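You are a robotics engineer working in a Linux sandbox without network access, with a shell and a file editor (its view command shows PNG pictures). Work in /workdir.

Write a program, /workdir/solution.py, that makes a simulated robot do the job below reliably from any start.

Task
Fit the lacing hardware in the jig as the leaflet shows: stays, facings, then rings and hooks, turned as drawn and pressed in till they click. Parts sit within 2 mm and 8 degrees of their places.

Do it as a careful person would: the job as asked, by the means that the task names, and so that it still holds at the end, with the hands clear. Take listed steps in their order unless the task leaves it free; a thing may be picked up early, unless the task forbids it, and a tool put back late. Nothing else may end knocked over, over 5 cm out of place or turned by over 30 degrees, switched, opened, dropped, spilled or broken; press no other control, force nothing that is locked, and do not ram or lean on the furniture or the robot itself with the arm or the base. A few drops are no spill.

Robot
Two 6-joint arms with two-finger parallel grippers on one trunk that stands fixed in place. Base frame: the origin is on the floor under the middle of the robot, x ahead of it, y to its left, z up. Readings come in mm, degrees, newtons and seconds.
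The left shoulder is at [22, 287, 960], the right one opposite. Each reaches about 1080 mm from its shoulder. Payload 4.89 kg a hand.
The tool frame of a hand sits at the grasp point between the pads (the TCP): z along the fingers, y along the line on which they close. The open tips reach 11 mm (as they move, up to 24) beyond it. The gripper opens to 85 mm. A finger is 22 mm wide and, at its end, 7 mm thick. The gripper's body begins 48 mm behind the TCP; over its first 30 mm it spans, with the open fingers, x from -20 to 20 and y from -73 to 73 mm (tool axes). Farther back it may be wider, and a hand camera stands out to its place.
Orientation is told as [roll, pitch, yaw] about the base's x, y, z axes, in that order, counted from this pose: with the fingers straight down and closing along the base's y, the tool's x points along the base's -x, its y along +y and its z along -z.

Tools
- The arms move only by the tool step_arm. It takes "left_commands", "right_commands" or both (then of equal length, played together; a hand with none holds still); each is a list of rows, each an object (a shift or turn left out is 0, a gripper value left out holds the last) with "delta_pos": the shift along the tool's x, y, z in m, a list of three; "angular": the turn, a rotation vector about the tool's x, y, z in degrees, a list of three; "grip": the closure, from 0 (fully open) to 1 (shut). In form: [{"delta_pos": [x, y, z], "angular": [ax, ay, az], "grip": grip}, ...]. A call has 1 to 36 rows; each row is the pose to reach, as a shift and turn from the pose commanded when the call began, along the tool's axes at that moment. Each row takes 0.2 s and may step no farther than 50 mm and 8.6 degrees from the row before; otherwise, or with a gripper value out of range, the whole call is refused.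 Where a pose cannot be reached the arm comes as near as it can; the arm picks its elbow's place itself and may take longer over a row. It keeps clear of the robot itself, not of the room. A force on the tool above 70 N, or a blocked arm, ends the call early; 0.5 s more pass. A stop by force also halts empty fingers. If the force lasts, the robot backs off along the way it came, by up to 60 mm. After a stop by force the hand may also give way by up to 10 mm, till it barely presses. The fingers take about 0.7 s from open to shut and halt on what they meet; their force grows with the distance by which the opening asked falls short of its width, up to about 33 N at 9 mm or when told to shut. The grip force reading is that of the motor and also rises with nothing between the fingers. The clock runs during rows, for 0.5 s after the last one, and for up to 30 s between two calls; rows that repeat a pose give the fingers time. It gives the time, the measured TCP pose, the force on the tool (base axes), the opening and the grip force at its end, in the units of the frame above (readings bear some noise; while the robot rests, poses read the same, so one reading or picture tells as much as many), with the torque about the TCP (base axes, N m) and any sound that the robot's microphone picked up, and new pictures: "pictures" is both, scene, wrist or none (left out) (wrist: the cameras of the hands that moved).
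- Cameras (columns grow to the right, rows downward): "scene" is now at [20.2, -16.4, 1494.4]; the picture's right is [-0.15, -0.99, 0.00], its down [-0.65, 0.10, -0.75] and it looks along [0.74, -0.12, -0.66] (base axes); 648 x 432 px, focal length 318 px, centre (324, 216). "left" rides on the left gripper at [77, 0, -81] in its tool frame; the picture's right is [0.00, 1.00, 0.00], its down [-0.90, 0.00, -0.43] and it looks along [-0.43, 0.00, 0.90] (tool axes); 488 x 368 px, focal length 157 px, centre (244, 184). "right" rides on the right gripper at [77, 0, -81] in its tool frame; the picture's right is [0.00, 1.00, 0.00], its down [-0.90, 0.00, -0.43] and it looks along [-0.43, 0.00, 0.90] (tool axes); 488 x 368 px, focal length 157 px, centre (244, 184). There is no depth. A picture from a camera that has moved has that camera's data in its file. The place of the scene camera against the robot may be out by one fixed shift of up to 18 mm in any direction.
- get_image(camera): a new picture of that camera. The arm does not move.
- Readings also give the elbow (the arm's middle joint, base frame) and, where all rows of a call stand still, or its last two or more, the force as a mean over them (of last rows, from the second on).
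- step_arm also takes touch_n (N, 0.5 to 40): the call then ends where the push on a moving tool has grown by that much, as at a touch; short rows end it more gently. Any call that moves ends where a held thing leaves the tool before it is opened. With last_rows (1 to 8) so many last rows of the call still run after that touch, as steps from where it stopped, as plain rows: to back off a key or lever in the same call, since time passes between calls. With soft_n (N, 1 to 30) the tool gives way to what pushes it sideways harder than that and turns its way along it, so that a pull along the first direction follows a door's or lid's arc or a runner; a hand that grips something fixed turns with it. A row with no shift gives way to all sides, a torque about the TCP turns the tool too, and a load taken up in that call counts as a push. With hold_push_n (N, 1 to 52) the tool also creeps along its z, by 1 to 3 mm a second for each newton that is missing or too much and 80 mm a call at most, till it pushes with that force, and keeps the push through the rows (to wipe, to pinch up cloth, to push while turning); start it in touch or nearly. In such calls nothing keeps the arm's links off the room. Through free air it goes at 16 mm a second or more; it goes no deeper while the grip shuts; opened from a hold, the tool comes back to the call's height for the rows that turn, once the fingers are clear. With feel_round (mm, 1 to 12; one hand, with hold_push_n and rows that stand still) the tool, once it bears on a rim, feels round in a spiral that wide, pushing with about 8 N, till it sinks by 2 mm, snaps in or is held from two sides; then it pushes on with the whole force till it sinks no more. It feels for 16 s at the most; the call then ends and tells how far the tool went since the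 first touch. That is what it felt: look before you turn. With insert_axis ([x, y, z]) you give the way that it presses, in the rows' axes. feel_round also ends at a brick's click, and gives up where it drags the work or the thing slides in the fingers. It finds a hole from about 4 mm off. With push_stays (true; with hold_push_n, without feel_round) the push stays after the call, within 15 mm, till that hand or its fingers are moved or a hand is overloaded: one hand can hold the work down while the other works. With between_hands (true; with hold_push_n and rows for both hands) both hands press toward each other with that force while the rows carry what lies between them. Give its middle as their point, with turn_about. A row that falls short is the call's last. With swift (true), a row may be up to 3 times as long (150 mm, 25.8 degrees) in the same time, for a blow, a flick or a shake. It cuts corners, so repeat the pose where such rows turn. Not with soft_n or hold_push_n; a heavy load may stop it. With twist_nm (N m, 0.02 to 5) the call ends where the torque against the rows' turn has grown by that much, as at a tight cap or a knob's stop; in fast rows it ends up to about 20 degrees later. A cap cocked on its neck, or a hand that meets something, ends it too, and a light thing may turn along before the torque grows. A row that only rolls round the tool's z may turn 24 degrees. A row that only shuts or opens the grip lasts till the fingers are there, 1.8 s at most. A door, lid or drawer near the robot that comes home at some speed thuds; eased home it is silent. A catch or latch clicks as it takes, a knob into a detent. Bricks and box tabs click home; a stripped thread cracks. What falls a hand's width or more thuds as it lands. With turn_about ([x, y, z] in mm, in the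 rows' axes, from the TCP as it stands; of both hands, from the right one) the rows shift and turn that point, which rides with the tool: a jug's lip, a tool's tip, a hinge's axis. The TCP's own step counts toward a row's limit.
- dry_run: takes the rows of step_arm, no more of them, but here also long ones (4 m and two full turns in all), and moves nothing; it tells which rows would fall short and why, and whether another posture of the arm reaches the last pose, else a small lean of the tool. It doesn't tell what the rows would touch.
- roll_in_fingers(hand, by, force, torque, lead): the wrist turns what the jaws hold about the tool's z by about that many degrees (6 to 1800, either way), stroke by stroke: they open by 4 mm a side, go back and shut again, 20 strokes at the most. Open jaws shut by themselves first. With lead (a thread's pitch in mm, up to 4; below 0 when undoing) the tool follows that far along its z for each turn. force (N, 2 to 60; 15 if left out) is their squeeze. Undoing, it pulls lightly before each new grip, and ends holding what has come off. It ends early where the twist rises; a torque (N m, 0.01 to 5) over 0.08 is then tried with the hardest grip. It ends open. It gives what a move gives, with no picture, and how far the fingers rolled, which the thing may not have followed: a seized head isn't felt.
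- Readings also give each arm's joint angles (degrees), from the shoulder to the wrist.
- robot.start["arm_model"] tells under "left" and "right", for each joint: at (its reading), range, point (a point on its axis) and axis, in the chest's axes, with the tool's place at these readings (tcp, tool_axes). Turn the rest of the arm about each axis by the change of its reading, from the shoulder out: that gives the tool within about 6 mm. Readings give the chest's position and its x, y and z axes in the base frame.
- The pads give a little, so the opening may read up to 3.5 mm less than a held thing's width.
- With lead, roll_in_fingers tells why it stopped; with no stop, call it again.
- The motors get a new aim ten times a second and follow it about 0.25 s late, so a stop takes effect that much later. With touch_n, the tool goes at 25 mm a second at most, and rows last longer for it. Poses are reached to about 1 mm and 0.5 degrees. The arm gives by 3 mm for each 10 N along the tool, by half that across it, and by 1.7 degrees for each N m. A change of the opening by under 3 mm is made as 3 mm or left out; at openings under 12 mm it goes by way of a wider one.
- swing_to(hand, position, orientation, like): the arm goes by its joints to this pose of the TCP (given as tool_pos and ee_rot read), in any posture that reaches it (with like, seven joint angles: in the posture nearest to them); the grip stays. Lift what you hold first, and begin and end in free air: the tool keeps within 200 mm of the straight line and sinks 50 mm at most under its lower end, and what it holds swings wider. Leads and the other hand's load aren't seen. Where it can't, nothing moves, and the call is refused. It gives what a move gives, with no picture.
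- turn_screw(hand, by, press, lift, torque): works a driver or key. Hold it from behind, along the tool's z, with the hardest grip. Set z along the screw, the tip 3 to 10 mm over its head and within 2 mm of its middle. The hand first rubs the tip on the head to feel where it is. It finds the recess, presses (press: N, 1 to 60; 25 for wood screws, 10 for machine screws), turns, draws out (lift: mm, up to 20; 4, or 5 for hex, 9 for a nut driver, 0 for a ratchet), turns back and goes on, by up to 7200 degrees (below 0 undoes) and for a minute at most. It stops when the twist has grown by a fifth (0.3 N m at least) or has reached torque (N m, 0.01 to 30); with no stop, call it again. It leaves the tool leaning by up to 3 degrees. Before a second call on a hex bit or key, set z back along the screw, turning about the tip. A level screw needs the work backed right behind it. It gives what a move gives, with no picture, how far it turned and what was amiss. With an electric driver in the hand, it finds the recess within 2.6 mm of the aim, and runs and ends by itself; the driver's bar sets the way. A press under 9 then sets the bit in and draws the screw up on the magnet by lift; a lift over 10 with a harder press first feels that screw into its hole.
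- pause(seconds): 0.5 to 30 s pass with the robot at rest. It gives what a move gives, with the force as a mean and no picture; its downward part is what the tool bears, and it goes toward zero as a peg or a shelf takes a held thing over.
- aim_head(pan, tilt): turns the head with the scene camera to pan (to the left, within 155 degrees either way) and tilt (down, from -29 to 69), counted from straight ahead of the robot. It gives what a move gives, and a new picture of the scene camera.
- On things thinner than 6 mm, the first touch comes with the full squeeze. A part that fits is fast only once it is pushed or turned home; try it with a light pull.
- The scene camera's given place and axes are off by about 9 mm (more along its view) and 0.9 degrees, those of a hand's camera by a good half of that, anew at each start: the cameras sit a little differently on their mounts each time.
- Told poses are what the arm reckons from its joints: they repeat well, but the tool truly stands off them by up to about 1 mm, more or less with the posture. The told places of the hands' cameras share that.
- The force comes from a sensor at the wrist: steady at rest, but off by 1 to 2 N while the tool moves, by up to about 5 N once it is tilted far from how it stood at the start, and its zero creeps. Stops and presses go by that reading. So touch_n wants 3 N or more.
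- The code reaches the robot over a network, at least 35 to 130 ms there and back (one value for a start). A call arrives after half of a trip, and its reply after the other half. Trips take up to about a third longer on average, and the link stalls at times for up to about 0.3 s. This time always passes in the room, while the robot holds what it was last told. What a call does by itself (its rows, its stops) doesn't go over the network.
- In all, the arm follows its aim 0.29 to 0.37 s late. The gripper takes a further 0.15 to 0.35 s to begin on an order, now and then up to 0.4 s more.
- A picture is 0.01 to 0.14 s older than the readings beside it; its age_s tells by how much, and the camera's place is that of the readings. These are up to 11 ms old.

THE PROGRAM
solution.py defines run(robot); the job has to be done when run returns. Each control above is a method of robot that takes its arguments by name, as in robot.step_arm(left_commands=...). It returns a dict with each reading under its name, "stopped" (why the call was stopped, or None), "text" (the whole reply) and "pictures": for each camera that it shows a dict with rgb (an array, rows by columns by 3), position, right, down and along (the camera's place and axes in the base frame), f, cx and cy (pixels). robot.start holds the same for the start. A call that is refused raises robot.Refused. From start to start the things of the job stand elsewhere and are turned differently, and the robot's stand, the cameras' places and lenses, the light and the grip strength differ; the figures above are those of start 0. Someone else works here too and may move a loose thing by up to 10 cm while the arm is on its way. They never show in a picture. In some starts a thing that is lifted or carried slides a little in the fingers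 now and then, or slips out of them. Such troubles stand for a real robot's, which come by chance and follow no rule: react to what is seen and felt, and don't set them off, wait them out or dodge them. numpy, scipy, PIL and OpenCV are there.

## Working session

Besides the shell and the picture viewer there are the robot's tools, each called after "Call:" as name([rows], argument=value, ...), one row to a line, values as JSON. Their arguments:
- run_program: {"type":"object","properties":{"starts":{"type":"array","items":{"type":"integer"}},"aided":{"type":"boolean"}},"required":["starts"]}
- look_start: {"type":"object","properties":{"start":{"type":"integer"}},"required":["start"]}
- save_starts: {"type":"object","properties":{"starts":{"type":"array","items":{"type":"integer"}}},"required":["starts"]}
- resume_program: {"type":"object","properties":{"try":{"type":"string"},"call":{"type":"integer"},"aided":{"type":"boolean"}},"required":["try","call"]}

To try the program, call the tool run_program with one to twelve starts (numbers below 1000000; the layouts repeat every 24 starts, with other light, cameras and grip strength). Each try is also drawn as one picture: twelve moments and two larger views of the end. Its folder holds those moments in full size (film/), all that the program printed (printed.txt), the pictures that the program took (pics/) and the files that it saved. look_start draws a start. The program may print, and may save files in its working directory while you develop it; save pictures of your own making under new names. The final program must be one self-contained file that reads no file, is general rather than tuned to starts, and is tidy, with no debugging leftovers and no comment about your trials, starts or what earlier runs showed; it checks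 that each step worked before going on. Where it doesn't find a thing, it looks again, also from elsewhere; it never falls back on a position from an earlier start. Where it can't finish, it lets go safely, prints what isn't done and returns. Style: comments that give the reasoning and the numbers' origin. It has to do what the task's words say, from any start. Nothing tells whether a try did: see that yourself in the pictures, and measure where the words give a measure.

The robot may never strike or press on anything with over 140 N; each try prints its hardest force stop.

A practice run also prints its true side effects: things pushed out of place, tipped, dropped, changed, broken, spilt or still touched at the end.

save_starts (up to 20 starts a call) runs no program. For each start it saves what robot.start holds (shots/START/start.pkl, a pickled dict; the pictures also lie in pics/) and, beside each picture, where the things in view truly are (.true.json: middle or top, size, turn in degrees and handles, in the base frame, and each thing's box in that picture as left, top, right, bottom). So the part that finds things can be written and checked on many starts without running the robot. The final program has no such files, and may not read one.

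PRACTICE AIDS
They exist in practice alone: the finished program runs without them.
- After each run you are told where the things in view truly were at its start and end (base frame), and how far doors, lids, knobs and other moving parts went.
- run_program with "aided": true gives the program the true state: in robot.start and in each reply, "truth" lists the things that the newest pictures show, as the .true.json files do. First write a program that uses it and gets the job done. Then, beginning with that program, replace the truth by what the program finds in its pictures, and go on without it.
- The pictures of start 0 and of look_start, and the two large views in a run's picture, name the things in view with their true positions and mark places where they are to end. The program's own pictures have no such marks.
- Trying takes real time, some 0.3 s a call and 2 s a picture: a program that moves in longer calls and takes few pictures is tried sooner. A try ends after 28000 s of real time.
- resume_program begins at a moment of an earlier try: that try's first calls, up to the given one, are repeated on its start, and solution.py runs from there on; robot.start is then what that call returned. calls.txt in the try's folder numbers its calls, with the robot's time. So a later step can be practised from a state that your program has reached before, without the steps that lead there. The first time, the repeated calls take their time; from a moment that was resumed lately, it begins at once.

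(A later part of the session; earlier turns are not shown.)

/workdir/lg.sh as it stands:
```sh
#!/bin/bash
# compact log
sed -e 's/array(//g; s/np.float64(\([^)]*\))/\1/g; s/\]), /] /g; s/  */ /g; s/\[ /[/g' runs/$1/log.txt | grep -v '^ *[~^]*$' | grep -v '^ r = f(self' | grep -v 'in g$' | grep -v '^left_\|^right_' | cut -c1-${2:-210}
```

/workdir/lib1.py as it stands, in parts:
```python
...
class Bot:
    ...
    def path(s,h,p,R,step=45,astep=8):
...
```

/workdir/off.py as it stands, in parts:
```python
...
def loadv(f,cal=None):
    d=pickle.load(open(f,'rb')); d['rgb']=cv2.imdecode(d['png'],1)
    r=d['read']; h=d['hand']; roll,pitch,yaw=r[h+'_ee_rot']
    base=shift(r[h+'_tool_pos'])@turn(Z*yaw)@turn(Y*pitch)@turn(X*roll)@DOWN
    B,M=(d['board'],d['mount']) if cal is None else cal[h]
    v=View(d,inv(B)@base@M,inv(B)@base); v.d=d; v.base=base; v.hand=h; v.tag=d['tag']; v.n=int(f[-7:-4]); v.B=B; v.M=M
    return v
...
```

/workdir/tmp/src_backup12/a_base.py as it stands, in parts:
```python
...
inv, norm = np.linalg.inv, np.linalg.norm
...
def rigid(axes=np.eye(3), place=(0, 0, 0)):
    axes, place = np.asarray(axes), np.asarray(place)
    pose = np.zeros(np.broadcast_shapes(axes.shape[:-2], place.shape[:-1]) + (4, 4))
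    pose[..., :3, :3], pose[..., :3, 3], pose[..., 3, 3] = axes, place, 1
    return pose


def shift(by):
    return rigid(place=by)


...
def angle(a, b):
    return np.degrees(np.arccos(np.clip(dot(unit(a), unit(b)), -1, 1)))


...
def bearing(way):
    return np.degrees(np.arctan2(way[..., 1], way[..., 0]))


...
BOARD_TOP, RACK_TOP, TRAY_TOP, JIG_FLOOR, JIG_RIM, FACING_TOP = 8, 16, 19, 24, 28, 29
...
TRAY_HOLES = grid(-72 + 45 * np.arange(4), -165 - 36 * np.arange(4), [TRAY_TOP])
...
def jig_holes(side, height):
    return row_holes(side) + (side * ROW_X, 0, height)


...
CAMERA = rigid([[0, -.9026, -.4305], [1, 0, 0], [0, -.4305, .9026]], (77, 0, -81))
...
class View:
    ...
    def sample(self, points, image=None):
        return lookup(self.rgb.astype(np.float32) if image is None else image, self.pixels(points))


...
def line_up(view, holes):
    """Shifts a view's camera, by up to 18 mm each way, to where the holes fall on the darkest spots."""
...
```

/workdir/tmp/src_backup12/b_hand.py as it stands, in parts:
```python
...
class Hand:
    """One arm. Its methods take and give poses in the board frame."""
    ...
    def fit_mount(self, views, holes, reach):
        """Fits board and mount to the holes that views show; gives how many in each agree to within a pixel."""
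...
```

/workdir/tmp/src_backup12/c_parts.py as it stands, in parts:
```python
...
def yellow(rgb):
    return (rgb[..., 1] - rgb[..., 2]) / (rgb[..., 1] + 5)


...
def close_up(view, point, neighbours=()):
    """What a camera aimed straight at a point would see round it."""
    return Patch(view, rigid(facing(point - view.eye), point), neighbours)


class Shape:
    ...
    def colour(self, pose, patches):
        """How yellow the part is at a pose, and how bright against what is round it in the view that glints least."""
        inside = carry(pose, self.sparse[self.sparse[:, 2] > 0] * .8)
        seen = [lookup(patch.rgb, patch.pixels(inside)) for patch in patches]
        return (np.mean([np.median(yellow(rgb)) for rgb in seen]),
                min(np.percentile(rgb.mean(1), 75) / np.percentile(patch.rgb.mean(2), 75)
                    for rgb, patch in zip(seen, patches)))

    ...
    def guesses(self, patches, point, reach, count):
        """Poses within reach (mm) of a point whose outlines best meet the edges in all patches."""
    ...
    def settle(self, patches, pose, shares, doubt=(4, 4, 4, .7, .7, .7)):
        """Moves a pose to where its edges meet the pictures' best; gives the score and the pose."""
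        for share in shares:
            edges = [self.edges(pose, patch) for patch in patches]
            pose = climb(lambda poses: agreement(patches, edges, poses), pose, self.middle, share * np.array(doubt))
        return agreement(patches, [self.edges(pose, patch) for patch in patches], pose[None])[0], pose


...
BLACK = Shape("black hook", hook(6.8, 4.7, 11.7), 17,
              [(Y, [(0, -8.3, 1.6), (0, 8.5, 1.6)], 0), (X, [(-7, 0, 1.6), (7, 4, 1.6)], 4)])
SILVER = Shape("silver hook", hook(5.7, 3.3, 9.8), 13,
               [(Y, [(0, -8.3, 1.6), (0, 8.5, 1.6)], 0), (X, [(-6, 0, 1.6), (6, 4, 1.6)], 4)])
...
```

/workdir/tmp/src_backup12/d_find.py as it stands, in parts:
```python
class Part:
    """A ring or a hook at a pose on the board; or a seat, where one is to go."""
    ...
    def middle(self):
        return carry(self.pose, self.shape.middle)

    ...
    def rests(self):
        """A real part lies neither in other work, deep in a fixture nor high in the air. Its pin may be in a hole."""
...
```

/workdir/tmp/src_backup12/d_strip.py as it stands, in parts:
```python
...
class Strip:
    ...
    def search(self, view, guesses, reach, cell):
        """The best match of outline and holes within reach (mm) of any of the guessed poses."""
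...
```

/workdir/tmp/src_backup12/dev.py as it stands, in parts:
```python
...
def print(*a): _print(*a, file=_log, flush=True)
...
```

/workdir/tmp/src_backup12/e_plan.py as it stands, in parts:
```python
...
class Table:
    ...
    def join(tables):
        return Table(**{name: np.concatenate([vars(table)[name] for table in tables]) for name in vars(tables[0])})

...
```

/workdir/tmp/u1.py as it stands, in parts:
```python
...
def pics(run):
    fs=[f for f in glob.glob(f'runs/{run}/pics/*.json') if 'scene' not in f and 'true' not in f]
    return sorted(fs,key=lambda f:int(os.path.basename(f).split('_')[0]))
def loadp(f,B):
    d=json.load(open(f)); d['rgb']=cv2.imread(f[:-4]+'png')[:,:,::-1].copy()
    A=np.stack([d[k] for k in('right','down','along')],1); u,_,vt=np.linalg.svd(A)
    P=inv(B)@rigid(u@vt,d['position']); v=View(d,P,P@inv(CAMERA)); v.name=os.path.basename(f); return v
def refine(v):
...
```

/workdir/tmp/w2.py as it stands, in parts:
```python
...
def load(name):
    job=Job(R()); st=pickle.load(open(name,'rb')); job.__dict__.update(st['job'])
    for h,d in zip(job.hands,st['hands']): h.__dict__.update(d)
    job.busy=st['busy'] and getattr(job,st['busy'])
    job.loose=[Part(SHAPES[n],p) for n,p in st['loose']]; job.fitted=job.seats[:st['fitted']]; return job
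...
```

View /workdir/tmp/v.png

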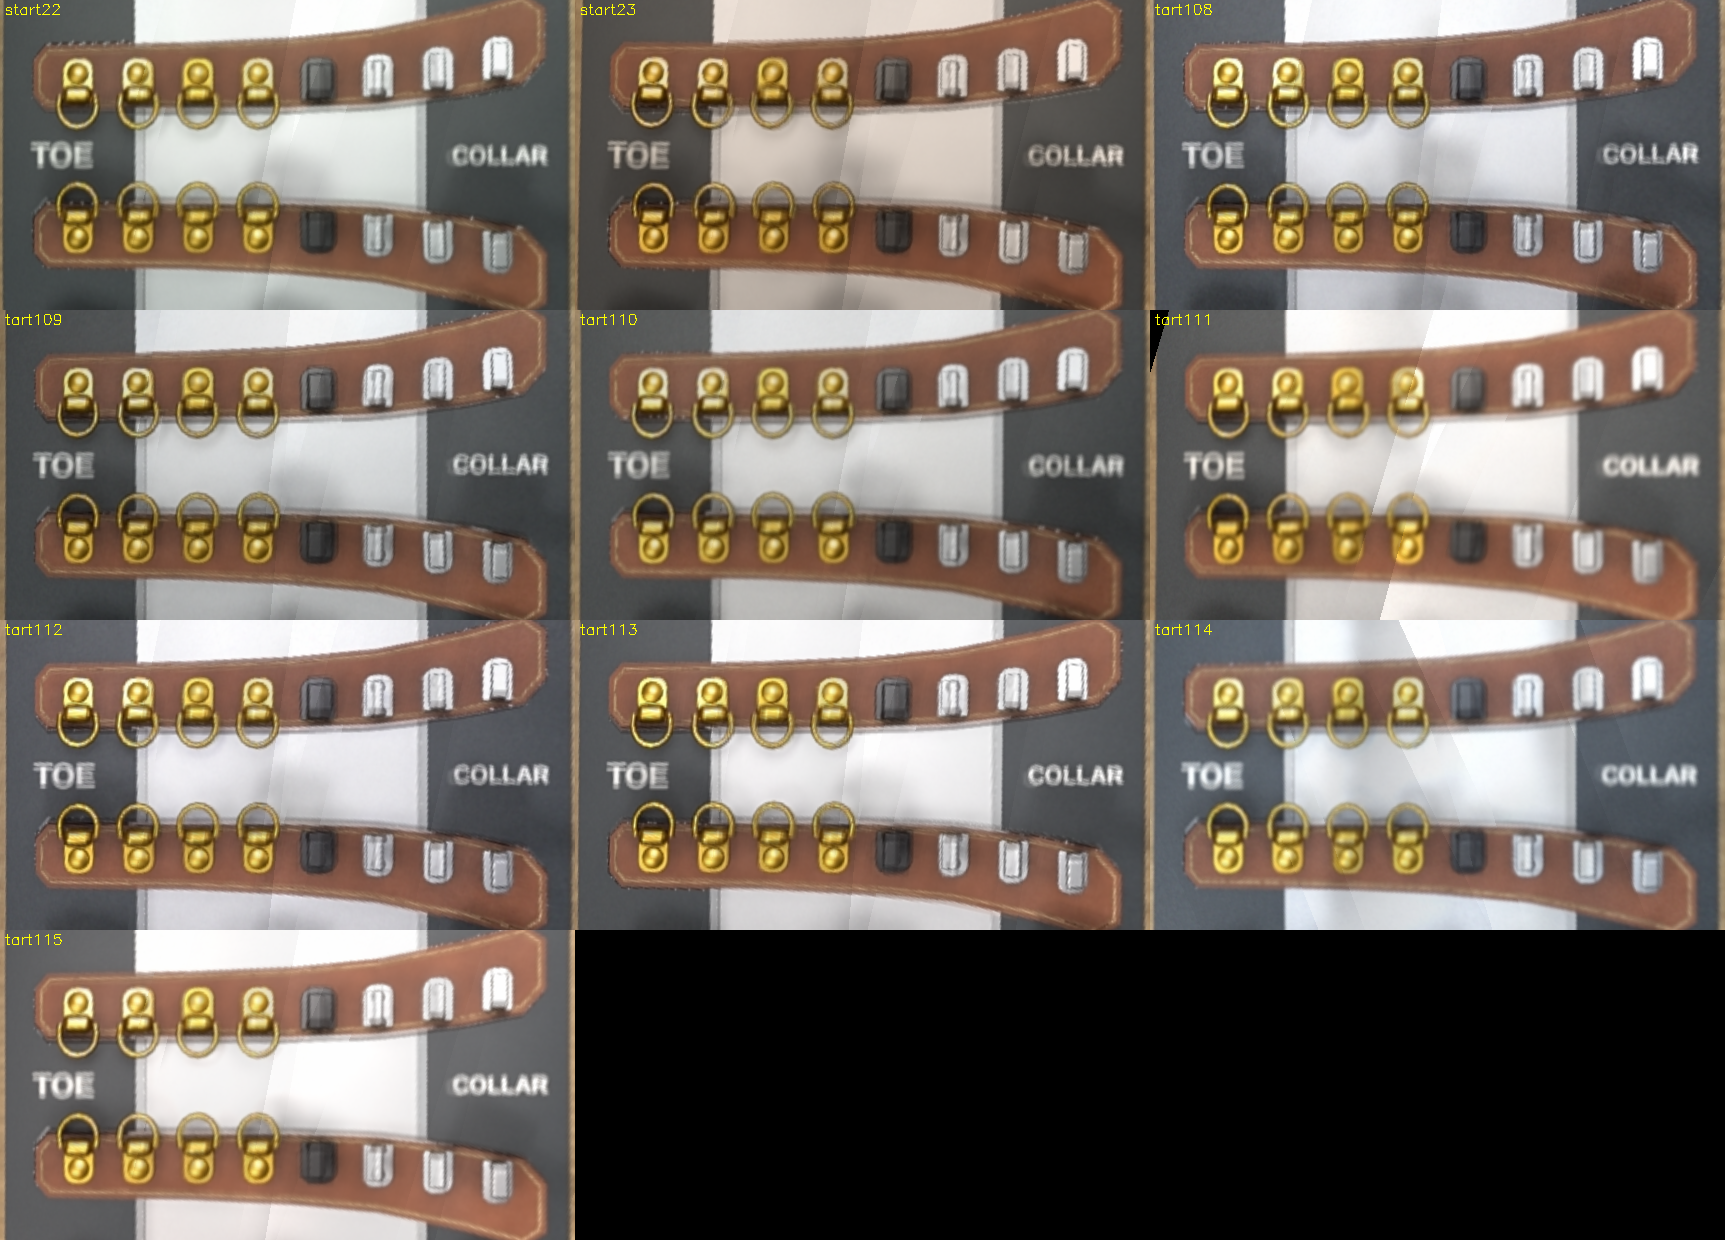

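```bash
cd /workdir && cat > tmp/x6.py <<'E'
from off import *
import json, os
sys.path.insert(0, 'tmp')
from u1 import pics, loadp
run, x, y = sys.argv[1].split(':'); B = shift((float(x), float(y), 760))
times = {int(l.split()[0]): float(l.split()[1]) for l in open(f'runs/{run}/calls.txt') if l.split() and l.split()[0].isdigit()}
fs = pics(run); print(len(fs), fs[0], fs[-1], list(json.load(open(fs[5]))))
out = []
for k, f in enumerate(fs):
    d = json.load(open(f)); e = np.array(d['position']) - B[:3, 3]
    out.append(f"{os.path.basename(f)[:-5].replace('_left','L').replace('_right','R')}({e[0]:.0f},{e[1]:.0f},{e[2]:.0f})")
print(' '.join(out[100:]))
E
PYTHONPATH=$PYTHONPATH:. python3 tmp/x6.py 040_start23:782:30 | cut -c1-12000; cat tmp/u3.py
```

```text
619 runs/040_start23/pics/000_left.json runs/040_start23/pics/1402_right.json ['position', 'right', 'down', 'along', 'f', 'cx', 'cy', 'age_s']
276R(123,-67,150) 277R(93,-146,84) 289R(-119,-209,92) 290R(-42,-208,81) 306R(-120,-177,73) 307R(-141,-224,50) 320R(-39,-244,144) 321R(-92,-227,77) 332R(-51,-237,140) 333R(-82,-280,74) 348R(-125,-244,74) 349R(-149,-292,49) 361R(-47,-218,124) 362R(-66,-292,74) 374R(-23,-276,108) 375R(-96,-224,73) 389R(140,-314,124) 390R(49,-267,72) 402R(-108,-185,92) 403R(-102,-248,70) 404R(-36,-198,88) 405R(-18,-230,87) 406R(-92,-250,71) 418R(-66,-245,92) 419R(9,-219,92) 420R(-71,-172,90) 421R(-24,-203,100) 422R(-107,-229,71) 435R(54,48,161) 436R(-46,48,161) 437R(-45,-82,161) 438R(55,-82,160) 439R(56,-214,160) 440R(-45,-213,160) 441R(-24,-230,132) 442R(-70,-269,75) 443R(-99,-208,79) 455R(-25,-276,108) 456R(-97,-223,73) 471R(-34,-369,120) 474R(-108,-344,61) 485R(-114,-181,96) 486R(-106,-257,70) 487R(-21,-195,82) 499R(-114,-183,96) 500R(-106,-258,70) 515R(58,-314,127) 516R(9,-370,54) 528R(-55,-243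,122) 529R(-92,-207,72) 541R(-11,-267,137) 543R(-93,-227,75) 558R(-84,-341,105) 559R(-102,-384,55) 560R(-159,-299,62) 561R(-148,-349,62) 562R(-55,-258,81) 575R(-38,-244,146) 576R(-92,-207,72) 588R(-109,-216,93) 589R(-106,-293,66) 604R(-15,-288,74) 605R(-30,-376,59) 616R(-23,-246,140) 617R(-94,-228,76) 630R(-110,-216,92) 631R(-107,-292,67) 647R(86,-319,125) 648R(26,-357,58) 659R(-111,-216,97) 660R(-108,-292,71) 666R(-84,-246,140) 668R(-125,-213,62) 679R(-72,-247,91) 680R(-37,-145,98) 681R(24,-213,104) 682R(-9,-226,144) 683R(-64,-272,78) 694R(55,49,159) 695R(-45,48,160) 696R(-45,-83,160) 697R(56,-84,159) 698R(56,-214,160) 699R(-44,-214,160) 700R(-68,-211,117) 701R(-113,-270,64) 702R(-135,-209,66) 704R(-100,-249,94) 705R(-12,-217,94) 716R(-110,-216,93) 717R(-107,-292,66) 718R(-38,-274,82) 729R(-109,-216,93) 730R(-106,-292,67) 731R(-36,-273,82) 743R(-111,-216,91) 744R(-107,-293,66) 745R(-121,-252,66) 746R(-101,-248,93) 747R(-13,-216,94) 758R(56,47,161) 759R(-44,47,161) 760R(-45,-83,160) 761R(55,-84,160) 762R(56,-214,160) 763R(-45,-213,160) 764R(-67,-211,118) 765R(-112,-270,65) 766R(-114,-216,64) 778R(-37,-179,80) 779R(-54,-216,71) 780R(-117,-167,70) 791R(-110,-215,92) 792R(-107,-292,66) 793R(-122,-251,67) 794R(-102,-249,94) 795R(-113,-214,63) 806R(-108,-216,93) 807R(-105,-294,67) 823L(117,8,153) 824L(46,14,74) 836R(-54,-208,123) 837R(-93,-175,73) 849R(-38,-178,80) 850R(-55,-215,70) 851R(-136,-164,74) 852R(-101,-152,96) 853R(-96,-241,79) 865R(-110,-215,92) 866R(-107,-293,67) 880R(99,-138,133) 881R(44,-150,76) 892R(-2,-220,123) 893R(-22,-290,72) 894R(-34,-240,73) 905R(-112,-215,92) 906R(-110,-292,66) 907R(-40,-252,80) 909R(58,35,159) 910R(-42,36,160) 911R(-43,-95,160) 912R(58,-96,160) 913R(56,-227,160) 914R(-44,-226,160) 915R(-6,-133,160) 916R(-60,-186,77) 917R(-102,-101,80) 918R(54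,47,160) 919R(-45,48,160) 920R(-45,-83,160) 921R(56,-84,161) 922R(55,-214,160) 923R(-44,-214,160) 925L(151,322,154) 926L(61,321,155) 927L(-29,321,155) 928L(-109,322,155) 929L(-109,201,155) 930L(-28,201,154) 931L(62,201,155) 932L(152,202,154) 933L(152,71,178) 934L(62,74,154) 935L(-29,73,154) 936L(-108,72,154) 937L(-108,-68,155) 938L(-28,-67,155) 939L(64,-69,178) 940L(148,-22,172) 942R(156,-207,154) 943R(66,-207,155) 944R(-23,-207,155) 945R(-103,-206,155) 946R(-105,-337,156) 947R(-24,-337,155) 948R(66,-337,155) 949R(155,-338,155) 951R(154,-458,155) 952R(64,-458,156) 953R(-26,-458,156) 954R(-106,-458,156) 955R(6,-148,159) 956R(-78,-137,78) 957R(-47,-218,80) 958R(-48,-106,99) 959R(-51,-180,78) 960R(44,-160,117) 962L(188,181,144) 965L(158,57,122) 966L(106,110,110) 967L(139,-24,148) 968L(72,-16,109) 970L(116,76,112) 971L(-112,-81,68) 972L(-127,-115,60) 973L(-123,-101,65) 974L(-134,-188,76) 976L(-136,-136,49) 977L(-173,-235,48) 979R(213,-216,150) 980R(132,-285,109) 981R(97,-186,101) 983R(-133,-61,73) 984R(-144,-112,48) 985R(-162,-10,51) 986R(-33,136,87) 987R(-114,83,65) 988R(-132,116,58) 989R(54,48,160) 990R(-46,48,160) 991R(-45,-83,160) 992R(55,-83,160) 993R(56,-214,160) 994R(-43,-215,160) 995R(-54,-233,128) 996R(-113,-216,66) 997R(-100,-272,72) 998R(-109,-253,72) 1009R(-110,-216,92) 1010R(-107,-293,67) 1027L(123,132,155) 1028L(53,133,155) 1029L(-22,133,155) 1030L(-96,132,155) 1031L(-97,-3,155) 1032L(-21,-3,179) 1033L(54,-3,179) 1034L(124,-3,178) 1035L(82,-155,171) 1036L(54,-137,179) 1037L(-21,-137,179) 1038L(-96,-137,179) 1039L(-97,-271,155) 1040L(-60,-279,149) 1042R(55,-278,156) 1043R(125,-277,155) 1044R(123,-399,155) 1045R(54,-399,155) 1046R(-21,-399,155) 1047R(-96,-400,155) 1049L(131,9,147) 1050L(71,56,96) 1051L(151,76,132) 1053R(209,-257,125) 1054R(128,-233,89) 1055R(167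,-228,90) 1057R(4,-110,128) 1058R(-77,-139,77) 1059R(-44,-110,97) 1061R(209,-205,151) 1062R(89,-236,95) 1063R(170,-270,130) 1065L(-15,85,130) 1066L(-23,140,74) 1067L(-48,90,80) 1068L(-140,-246,77) 1069L(-151,-191,50) 1070L(-134,-297,49) 1072R(-132,-266,85) 1073R(-141,-353,69) 1074R(-146,-301,60) 1075R(214,-243,126) 1076R(133,-220,90) 1077R(163,-208,107) 1078R(34,-184,74) 1079R(146,-176,129) 1080R(86,-208,90) 1082L(132,102,119) 1083L(68,234,105) 1084L(131,102,120) 1087R(214,-211,125) 1088R(188,-196,121) 1089R(122,-285,102) 1090R(-128,1,74) 1091R(-138,-49,51) 1092R(-161,50,52) 1094L(152,323,154) 1095L(62,322,154) 1096L(-29,322,154) 1097L(-109,322,154) 1098L(-109,201,155) 1099L(-28,200,154) 1100L(62,201,155) 1101L(152,202,154) 1102L(152,72,178) 1103L(61,73,154) 1104L(-28,73,154) 1105L(-108,72,155) 1106L(-108,-68,155) 1107L(-28,-68,155) 1108L(64,-70,179) 1109L(148,-23,172) 1111R(156,-206,155) 1112R(66,-207,155) 1113R(-23,-206,155) 1114R(-104,-208,155) 1115R(-104,-337,156) 1116R(-24,-337,155) 1117R(65,-337,156) 1118R(155,-337,155) 1119R(154,-458,155) 1120R(64,-458,155) 1121R(-25,-458,155) 1122R(-106,-458,155) 1123R(205,-283,151) 1124R(182,-396,90) 1125R(83,-305,95) 1126R(-131,75,73) 1127R(-138,24,51) 1128R(-168,121,50) 1131L(152,-4,153) 1132L(78,32,88) 1133L(143,62,108) 1134L(132,22,147) 1135L(112,99,111) 1136L(68,19,107) 1137L(-11,-61,95) 1138L(-68,-104,82) 1139L(-44,-66,82) 1140L(-132,-114,63) 1141L(-160,-148,63) 1142L(-116,-100,61) 1143L(-77,-119,113) 1144L(-101,-68,74) 1145L(-146,-124,63) 1147R(125,-282,109) 1148R(145,-241,87) 1149R(140,-274,83) 1150R(-149,-286,67) 1151R(-91,-297,75) 1152R(-161,-266,46) 1153R(-24,-81,109) 1154R(-64,-145,74) 1155R(-41,-194,74) 1157R(-92,169,81) 1158R(-99,206,72) 1159R(-67,192,71) 1160R(-132,-198,74) 1161R(-152,-246,47) 1162R(-165,-160,51)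 1163R(-117,-299,105) 1164R(-154,-355,72) 1165R(-174,-262,61) 1166R(-27,-160,124) 1167R(-76,-138,77) 1168R(36,-66,101) 1169R(5,-49,130) 1170R(-42,-123,86) 1171R(-81,-54,89) 1174L(123,133,154) 1175L(53,133,155) 1176L(-21,132,154) 1177L(-97,132,155) 1178L(-97,-4,155) 1179L(-22,-4,179) 1180L(54,-2,178) 1181L(124,-3,178) 1182L(82,-155,171) 1183L(54,-136,179) 1184L(-21,-137,179) 1185L(-96,-136,180) 1186L(-97,-271,154) 1187L(-60,-278,149) 1189R(54,-277,155) 1190R(125,-277,155) 1191R(123,-398,155) 1192R(52,-398,155) 1193R(-21,-399,155) 1194R(-96,-399,155) 1195R(205,-194,121) 1196R(86,-228,94) 1197R(167,-260,130) 1198R(214,-237,150) 1199R(132,-304,108) 1200R(98,-204,102) 1201R(-67,-113,99) 1202R(-70,-185,76) 1203R(24,-166,116) 1204R(-88,-298,121) 1205R(-95,-350,64) 1206R(-58,-332,71) 1208L(183,175,147) 1209L(207,197,141) 1211L(106,114,110) 1212L(136,-15,146) 1213L(68,-7,110) 1215L(110,86,111) 1217L(-113,-25,68) 1218L(-138,-63,68) 1219L(-133,-44,75) 1221R(-127,-346,76) 1222R(-128,-402,50) 1223R(-171,-353,59) 1224R(-4,-150,159) 1225R(-88,-140,77) 1226R(-46,-73,105) 1228R(-131,-121,73) 1229R(-146,-171,47) 1230R(-130,-66,52) 1232L(-17,95,131) 1233L(-25,150,75) 1234L(-51,99,80) 1236R(149,-113,128) 1237R(148,-113,128) 1238R(148,-113,128) 1239R(-88,-242,121) 1240R(-64,-300,70) 1241R(-37,-253,83) 1242R(-98,-237,111) 1243R(-125,-296,66) 1244R(-75,-268,71) 1246L(65,224,107) 1247L(38,203,62) 1248L(111,176,89) 1249L(146,66,146) 1250L(80,68,110) 1251L(135,34,136) 1252L(-84,101,111) 1253L(-120,170,70) 1254L(-138,124,69) 1256R(149,-128,129) 1257R(149,-128,129) 1258R(149,-128,129) 1260L(151,322,155) 1262L(62,322,155) 1263L(-29,321,155) 1264L(-109,322,155) 1265L(-108,201,155) 1266L(-28,201,155) 1267L(62,202,155) 1268L(151,203,154) 1269L(153,72,179) 1270L(62,74,155) 1271L(-28,74,154) 1272L(-109,73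,154) 1273L(-108,-68,155) 1274L(-28,-67,155) 1275L(63,-70,179) 1276L(148,-24,172) 1278R(156,-207,156) 1279R(66,-208,156) 1280R(-23,-208,155) 1281R(-104,-207,155) 1282R(-104,-337,156) 1283R(-24,-337,156) 1284R(65,-337,155) 1285R(156,-338,155) 1286R(155,-458,156) 1287R(64,-458,155) 1288R(-25,-458,156) 1289R(-106,-458,155) 1290R(-125,22,94) 1291R(-156,68,74) 1292R(-136,47,71) 1293R(-131,-198,74) 1294R(-151,-246,48) 1295R(-181,-200,57) 1296R(-128,-140,74) 1297R(-153,-92,74) 1298R(-104,-187,74) 1299R(-45,-104,102) 1300R(-23,-12,98) 1301R(40,-145,98) 1302R(-132,64,72) 1303R(-138,13,50) 1304R(-168,111,50) 1305R(63,-74,80) 1306R(45,22,89) 1307R(36,-20,85) 1309L(136,0,148) 1310L(78,48,97) 1311L(72,-4,107) 1314R(213,-217,150) 1315R(132,-286,107) 1316R(97,-187,101) 1318R(-133,-71,72) 1319R(-144,-122,47) 1320R(-162,-20,51) 1321R(105,-311,150) 1322R(147,-364,92) 1323R(163,-302,102) 1324R(-138,-432,76) 1325R(-148,-487,49) 1326R(-184,-431,58) 1328L(130,108,109) 1329L(130,109,110) 1330L(130,109,110) 1332R(76,-26,120) 1333R(47,-66,80) 1334R(43,37,75) 1335R(212,-233,125) 1336R(110,-205,109) 1337R(185,-219,120) 1339L(103,-23,152) 1340L(145,0,112) 1341L(145,0,112) 1342L(30,-119,130) 1343L(-68,-110,81) 1344L(-43,-66,80) 1345L(-28,-115,130) 1346L(-85,-140,72) 1347L(-42,-66,80) 1359R(54,47,161) 1360R(-46,47,161) 1361R(-46,-83,160) 1362R(56,-84,160) 1363R(56,-214,160) 1364R(-44,-214,160) 1365R(-23,-237,148) 1366R(-91,-207,74) 1367R(-69,-274,78) 1380R(-110,-216,94) 1381R(-107,-293,68) 1397R(28,78,167) 1398R(-22,78,167) 1399R(-20,8,167) 1400R(29,8,167) 1401R(30,-62,167) 1402R(-20,-62,167)
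from u1 import *
run=sys.argv[1]; B=shift((float(sys.argv[2]),float(sys.argv[3]),760)); at=np.array(eval(sys.argv[4]),float); r=float(sys.argv[5])
ims=[]
for n in sys.argv[6:]:
    v=loadp(glob.glob(f'runs/{run}/pics/{int(n):03d}_*[th].json')[0],B)
    im=crop(v,at,r,400)[0]; cv2.putText(im,n,(4,14),0,.5,(255,0,0)); ims.append(im)
sheet(ims,3)
```

```bash
cd /workdir && PYTHONPATH=$PYTHONPATH:.:tmp python3 tmp/u3.py 040_start23 782 30 "(-8,-134,15)" 36 915 916 917 955 956 957 958 959 960 1342 1343 1344
```

```text
(no output)
```

View /workdir/tmp/v.png

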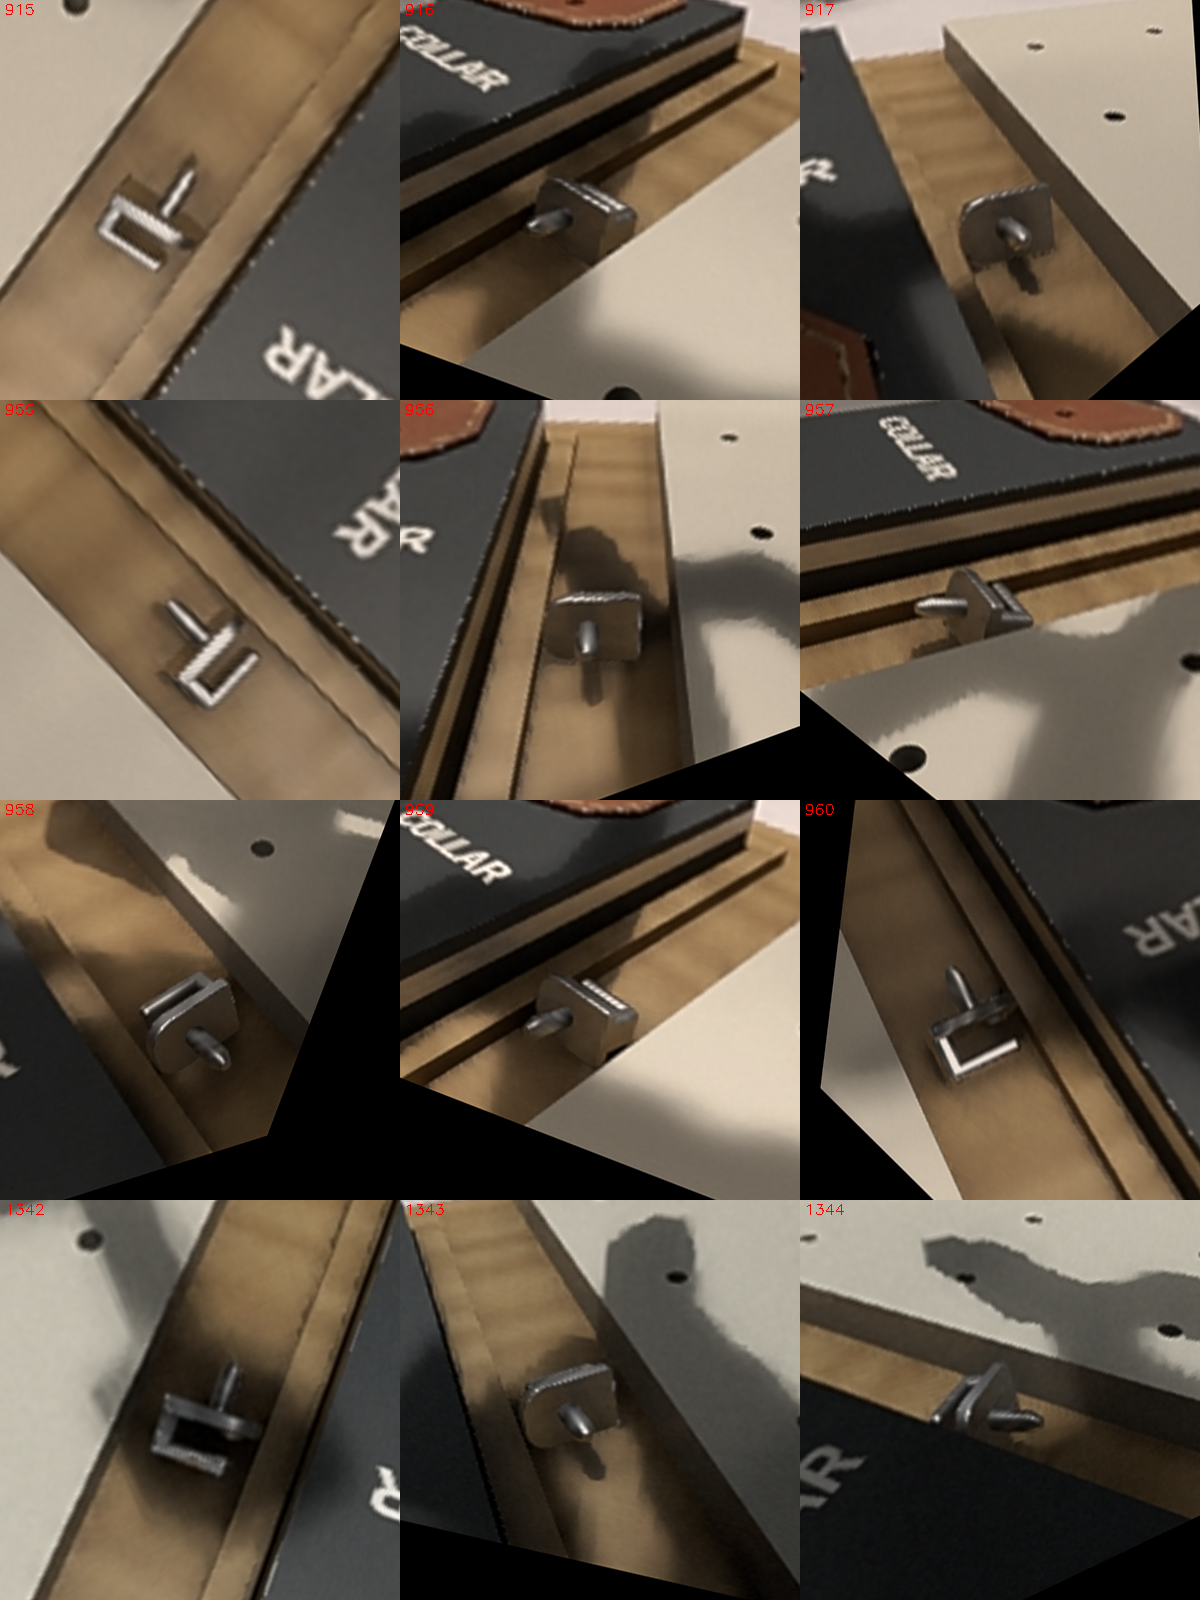

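```bash
cd /workdir && cat > tmp/u4.py <<'E'
from u1 import *
import types
def calibrated(run, x, y):
    B0 = shift((x, y, 760)); cal = {}
    holes = np.vstack([TRAY_HOLES, jig_holes(-1, JIG_FLOOR), jig_holes(1, JIG_FLOOR)])
    for name in ('right', 'left'):
        fs = [f for f in pics(run) if name in os.path.basename(f) and not os.path.basename(f).startswith('000')][:8]
        h = types.SimpleNamespace(board=B0, mount=CAMERA); views = []
        for f in fs:
            v = loadp(f, rigid()); tool = v.tool; v.pose = inv(h.board) @ tool @ h.mount
            line_up(v, holes); views.append((v, tool))
            for reach in (6, 3): counts = Hand.fit_mount(h, views, holes, reach)
        cal[name] = h.board, h.mount
    def get(n):
        f = glob.glob(f'runs/{run}/pics/{int(n):03d}_*[t].json')[0]; B, M = cal['left' if 'left' in os.path.basename(f) else 'right']
        v = loadp(f, rigid()); v.tool = inv(B) @ v.tool; v.pose = v.tool @ M; return v
    return get
if __name__ == '__main__':
    get = calibrated('040_start23', 782, 30); at = np.array([-7, -133, 14.])
    for g in [(915, 916, 917), (955, 956, 957), (958, 959, 960), (1057, 1058, 1059), (1153, 1154, 1155), (1166, 1167, 1168), (1201, 1202, 1203), (1224, 1225, 1226), (1342, 1343, 1344), (1345, 1346, 1347)]:
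        vs = [get(n) for n in g]; patches = [close_up(v, at, []) for v in vs]
        for shape in (SILVER, BLACK):
            fits = [shape.settle(patches, pose, [1.5]) for pose in shape.guesses(patches, at, 10, 8)]
            fits = [shape.settle(patches, pose, [1, .5]) for _, pose in sorted(fits, key=first)[4:]]
            s, p = max(fits, key=first); P = Part(shape, p)
            print(g, shape.name, round(s, 1), P.middle, round(bearing(p[:3, 0])), round(angle(p[:3, 2], Z)), P.rests(), np.array(shape.colour(p, patches)))
    v = get(955)
    print([yellow(v.sample(np.array([[x, -170., 19]]))[0]).round(2) for x in (-50, -5, 40)])
E
PYTHONPATH=$PYTHONPATH:.:tmp python3 tmp/u4.py
```

```text
(915, 916, 917) silver hook 20.3 [  -5.89 -132.     14.53] 0 111 True [0.22 0.31]
(915, 916, 917) black hook 14.0 [  -6.05 -131.83   13.91] 6 118 False [0.22 0.31]
(955, 956, 957) silver hook 15.6 [  -5.47 -131.82   14.41] 10 114 True [0.22 0.4 ]
(955, 956, 957) black hook 12.8 [ -13.2  -127.04   12.81] -83 47 True [0.27 0.66]
(958, 959, 960) silver hook 21.3 [  -5.81 -132.28   14.62] 10 112 True [0.19 0.52]
(958, 959, 960) black hook 17.1 [  -6.05 -132.09   13.56] 5 119 False [0.2  0.51]
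(1057, 1058, 1059) silver hook 23.2 [  -6.12 -132.14   14.94] 4 112 True [0.24 0.45]
(1057, 1058, 1059) black hook 17.3 [  -5.45 -132.1    13.48] -10 112 False [0.24 0.46]
(1153, 1154, 1155) silver hook 17.3 [  -5.67 -131.79   14.21] 8 111 True [0.23 0.46]
(1153, 1154, 1155) black hook 12.0 [ -15.05 -128.56   14.25] -83 48 True [0.29 0.34]
(1166, 1167, 1168) silver hook 22.2 [  -6.15 -132.38   14.49] 4 111 True [0.18 0.39]
(1166, 1167, 1168) black hook 13.8 [  -7.03 -132.29   14.78] 7 126 False [0.2  0.39]
(1201, 1202, 1203) silver hook 20.3 [  -6.04 -131.99   14.76] -4 112 True [0.19 0.33]
(1201, 1202, 1203) black hook 14.8 [  -5.74 -131.48   13.99] -18 115 False [0.18 0.34]
(1224, 1225, 1226) silver hook 20.7 [  -5.79 -132.01   14.68] 5 113 True [0.22 0.38]
(1224, 1225, 1226) black hook 18.0 [  -4.61 -132.13   14.44] 10 103 True [0.19 0.39]
(1342, 1343, 1344) silver hook 22.0 [  -5.92 -132.47   14.07] 1 109 True [0.11 0.47]
(1342, 1343, 1344) black hook 15.4 [  -5.9  -132.52   13.62] -1 116 False [0.11 0.48]
(1345, 1346, 1347) silver hook 17.0 [  -6.1  -132.18   13.81] 6 111 True [0.17 0.46]
(1345, 1346, 1347) black hook 11.8 [  -4.94 -132.37   12.96] 19 104 True [0.15 0.47]
[np.float32(0.11), np.float32(0.11), np.float32(0.1)]
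```

```bash
cd /workdir && cat > tmp/u5.py <<'E'
from off import *
import re, subprocess
def best(vs, at, shape, reach=10, count=8):
    patches = [close_up(v, at, []) for v in vs]
    fits = [shape.settle(patches, pose, [1.5]) for pose in shape.guesses(patches, at, reach, count)]
    fits = [shape.settle(patches, pose, [1, .5]) for _, pose in sorted(fits, key=first)[count // 2:]]
    fits = [f for f in fits if Part(shape, f[1]).rests()]
    if not fits: return None
    s, p = max(fits, key=first)
    return s / shape.sure, shape.colour(p, patches)[0], Part(shape, p)
part = int(sys.argv[1]); k = 0
for d in sorted(glob.glob('runs/03[0-48]_start*'))[part::2]:
    run = d[5:]
    txt = subprocess.run(['./lg.sh', run, '260'], capture_output=True, text=True).stdout.split('\n')
    prev = 0
    for l in txt:
        m = re.search(r'v(\d+) c\d+\] inspect \[(.*?)\] -> None \((\d+), \S+\) (.*)', l)
        a = re.search(r'^\[\d+ v(\d+)', l)
        if m and int(m.group(1)) - prev >= 2:
            n = int(m.group(1)); at = np.array(m.group(2).split(), float)
            try: vs = [loadv(f'runs/{run}/v{i:03d}.pkl') for i in range(max(n - 2, prev + 1), n + 1)]
            except Exception: continue
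            for shape in (SILVER, BLACK):
                b = best(vs, at, shape)
                k += 1
                if b and b[0] > .9: print(run, n, shape.name[:3], f'{b[0]:.2f} tint {b[1]:.2f}', b[2].middle.round(), m.group(4)[:60], flush=True)
        if a: prev = int(a.group(1))
print('tested', k)
E
(PYTHONPATH=$PYTHONPATH:. OMP_NUM_THREADS=1 timeout 500 python3 tmp/u5.py 0 > tmp/u5a.txt &  PYTHONPATH=$PYTHONPATH:. OMP_NUM_THREADS=1 timeout 500 python3 tmp/u5.py 1 > tmp/u5b.txt; wait); cat tmp/u5a.txt tmp/u5b.txt | sort -k6,6nr | awk '$6>0.15 || /tested/' | head -70
```

```text
034_start81 116 sil 1.03 tint 0.55 [ -36. -202.   28.] []
038_start45 47 sil 0.98 tint 0.43 [-124.  -69.    5.] []
032_start48 269 sil 0.96 tint 0.21 [ -97. -158.   14.] []
tested 228
tested 92
```

```bash
cd /workdir && ls && cmp solution.py tmp/final_v2.py && echo same && wc -l solution.py src/*.py && grep -n "tint" src/*.py
```

```text
ba0.py
ba1.py
exp1.py
exp2.py
exp3.py
exp4.py
exp5.py
exp_collect.py
exp_ins.py
exp_strip.py
geo.py
lg.sh
lib0.py
lib1.py
mk.sh
off.py
pe.py
pe0.py
pe1.py
pe2.py
pe3.py
pe4.py
pics
pl.py
runs
shots
solution.py
src
st.py
start0
sv.py
t4.py
t7.py
t9.py
tmp
view.py
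same
  2037 solution.py
   368 src/a_base.py
   297 src/b_hand.py
   223 src/c_parts.py
   132 src/d_find.py
    82 src/d_strip.py
   102 src/dev.py
   300 src/e_plan.py
   618 src/y_job.py
    17 src/z_run.py
  4176 total
src/d_find.py:118:                tint, shine = shape.colour(pose, patches)
src/d_find.py:120:                if score > shape.sure * (.7 if stayed else 1) and (tint > .35 if shape is RING else tint < .18):
```

```bash
cd /workdir && cat src/d_find.py
```

```text
class Part:
    """A ring or a hook at a pose on the board; or a seat, where one is to go."""

    def __init__(self, shape, pose):
        self.shape, self.pose = shape, pose

    @property
    def middle(self):
        return carry(self.pose, self.shape.middle)

    @property
    def points(self):
        return carry(self.pose, self.shape.sparse)

    @property
    def box(self):
        return np.array([self.points.min(0), self.points.max(0)])

    def hole(self):
        """The hole of the tray that the part stands in, if any."""
        apart = norm(TRAY_HOLES - self.pose[:3, 3], axis=1)
        return TRAY_HOLES[apart.argmin()] if apart.min() < 2.5 and angle(self.pose[:3, 2], Z) < 12 else None

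    def askew(self):
        """If the part is stuck aslant in a hole of the tray: the same part, upright."""
        apart = norm(TRAY_HOLES - carry(self.pose, -4 * Z), axis=1)
        if apart.min() < 3.5 and 10 < angle(self.pose[:3, 2], Z) < 35:
            return Part(self.shape, shift(TRAY_HOLES[apart.argmin()]) @ turn(Z * bearing(self.pose[:3, 0])))
        return None

    def miss(self, seat):
        """By how much the part is turned from a seat, and how high it stands above it."""
        miss = inv(seat.pose) @ self.pose
        return bearing(miss[:3, 0]), miss[2, 3]

    def stands_in(self, seat):
        """Whether the part has its pin in a seat's hole, and faces about the right way."""
        pin = carry(inv(seat.pose) @ self.pose, -5 * Z)
        return norm(pin[:2]) < 3 and pin[2] < 1 and angle(self.pose[:3, 2], Z) < 20 and abs(self.miss(seat)[0]) < 35

    def rests(self):
        """A real part lies neither in other work, deep in a fixture nor high in the air. Its pin may be in a hole."""
        if box_gap(self.middle, KEEP_OUT) < 0:
            return False
        pin = carry(self.pose, -6 * Z)
        in_hole = norm((HOLES - pin)[:, :2], axis=1).min() < 3.5
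        return -2.5 < box_gap(self.points[self.shape.sparse[:, 2] > (0 if in_hole else -PIN)], SOLIDS).min() < 8


HOLES = np.vstack([TRAY_HOLES] + [jig_holes(side, JIG_FLOOR) for side in (-1, 1)])


def surface(points):
    """The height of the fixtures under each point."""
    inside = ((points[..., None, :2] > SOLIDS[:, 0, :2]) & (points[..., None, :2] < SOLIDS[:, 1, :2])).all(-1)
    return (inside * SOLIDS[:, 1, 2]).max(-1)


def clarity(view, points, border=6):
    """From 0 to 1, how well a view shows points: from near by, and from above."""
    sight = view.eye - points
    return (view.shows(points, border) * np.clip((58 - angle(sight, Z)) / 25, 0, 1)
            * np.clip((260 - norm(sight, axis=-1)) / 140, 0, 1))


def busy_map(views, holes):
    """Spots over the bench, and how much the views show edges of mixed directions there.

    The fixtures' edges are straight and shadows are soft, so this singles out small parts.
    """
    spots = plane(np.arange(-140, 240, 2.), np.arange(-500, 370, 2.), 0)
    spots[..., 2] = surface(spots) + 6
    total, weight = 0, 1e-3
    for view in views:
        light = np.log(cv2.GaussianBlur(view.rgb.astype(np.float32), (0, 0), .7) + 12)
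        twice = ((cv2.Sobel(light, -1, 1, 0) + 1j * cv2.Sobel(light, -1, 0, 1)) ** 2).mean(2)
        edges = pairs(twice / (abs(twice) + .16))
        for hole in holes[find_holes(view, holes, 2)[0]]:
            rim = view.pixels(hole + HOLE_RIM * heading(np.arange(0, 360, 30)))
            cv2.fillConvexPoly(edges, np.rint(rim).astype(np.int32), 0)
        busy = cv2.GaussianBlur(norm(edges, axis=2), (0, 0), 5) - norm(cv2.GaussianBlur(edges, (0, 0), 5), axis=2)
        clear = clarity(view, spots)
        total, weight = total + clear * view.sample(spots, busy), weight + clear
    return spots, total / weight * (weight > .15)


def best_views(views, point, count):
    """The clearest views of a point, from different sides."""
    worth, chosen = np.array([clarity(view, point, 15) for view in views]), []
    while len(chosen) < count and worth.max() > .05:
        chosen.append(views[worth.argmax()])
        worth *= [min(angle(view.eye - point, chosen[-1].eye - point) / 35, 1) for view in views]
    return chosen


def recognise(views, point, others, reach, count, known=None):
    """The part near a point, if there is one, and its score's lead over other turns of it.

    In shade a part shows faintly, so for a known part that has stayed in its place 0.7 of the usual score will do.
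    """
    neighbours = [other for other in others if norm(other.middle - point) < 50]
    patches = [close_up(view, point, neighbours) for view in views]
    # Brass reads about 0.6 on this scale, wood 0.3 to 0.45, steel and the bench 0.
    brass = np.mean([(yellow(patch.rgb[55:-55, 55:-55]) > .5).mean() for patch in patches]) > .03
    for shapes in [[RING]] * int(brass) + [[SILVER, BLACK]]:
        found = []
        for shape in shapes:
            expected = known is not None and known.shape is shape
            guesses = shape.guesses(patches, point, reach, count) + ([known.pose] if expected else [])
            fits = [shape.settle(patches, pose, [1.5]) for pose in guesses]
            fits = [shape.settle(patches, pose, [1, .5]) for _, pose in sorted(fits, key=first)[count // 2:]]
            fits = [(score, pose) for score, pose in fits if Part(shape, pose).rests()]
            if fits:
                score, pose = max(fits, key=first)
                rivals = [rival for rival, other in fits if norm(turn_of(inv(pose) @ other)) > 30]
                tint, shine = shape.colour(pose, patches)
                stayed = expected and norm(carry(pose, shape.middle) - known.middle) < 4
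                if score > shape.sure * (.7 if stayed else 1) and (tint > .35 if shape is RING else tint < .18):
                    # The black hook is the larger, with more edges to score with. It must win by the
                    # more, the brighter the thing is: black shines about 0.2, silver about 0.6.
                    handicap = .8 + shine if shape is BLACK else 1
                    found.append((score / handicap, score / max(rivals + [shape.sure]), Part(shape, pose)))
        if found:
            _, lead, part = max(found, key=first)
            hole = part.hole()
            if hole is not None:  # the hole leaves nothing open but the part's turn and a little play
                upright = shift(hole) @ turn(Z * bearing(part.pose[:3, 0]))
                part.pose = part.shape.settle(patches, upright, [1, .5], (0, 0, 2, .2, .2, 0))[1]
            return part, lead
    return None, 0
```

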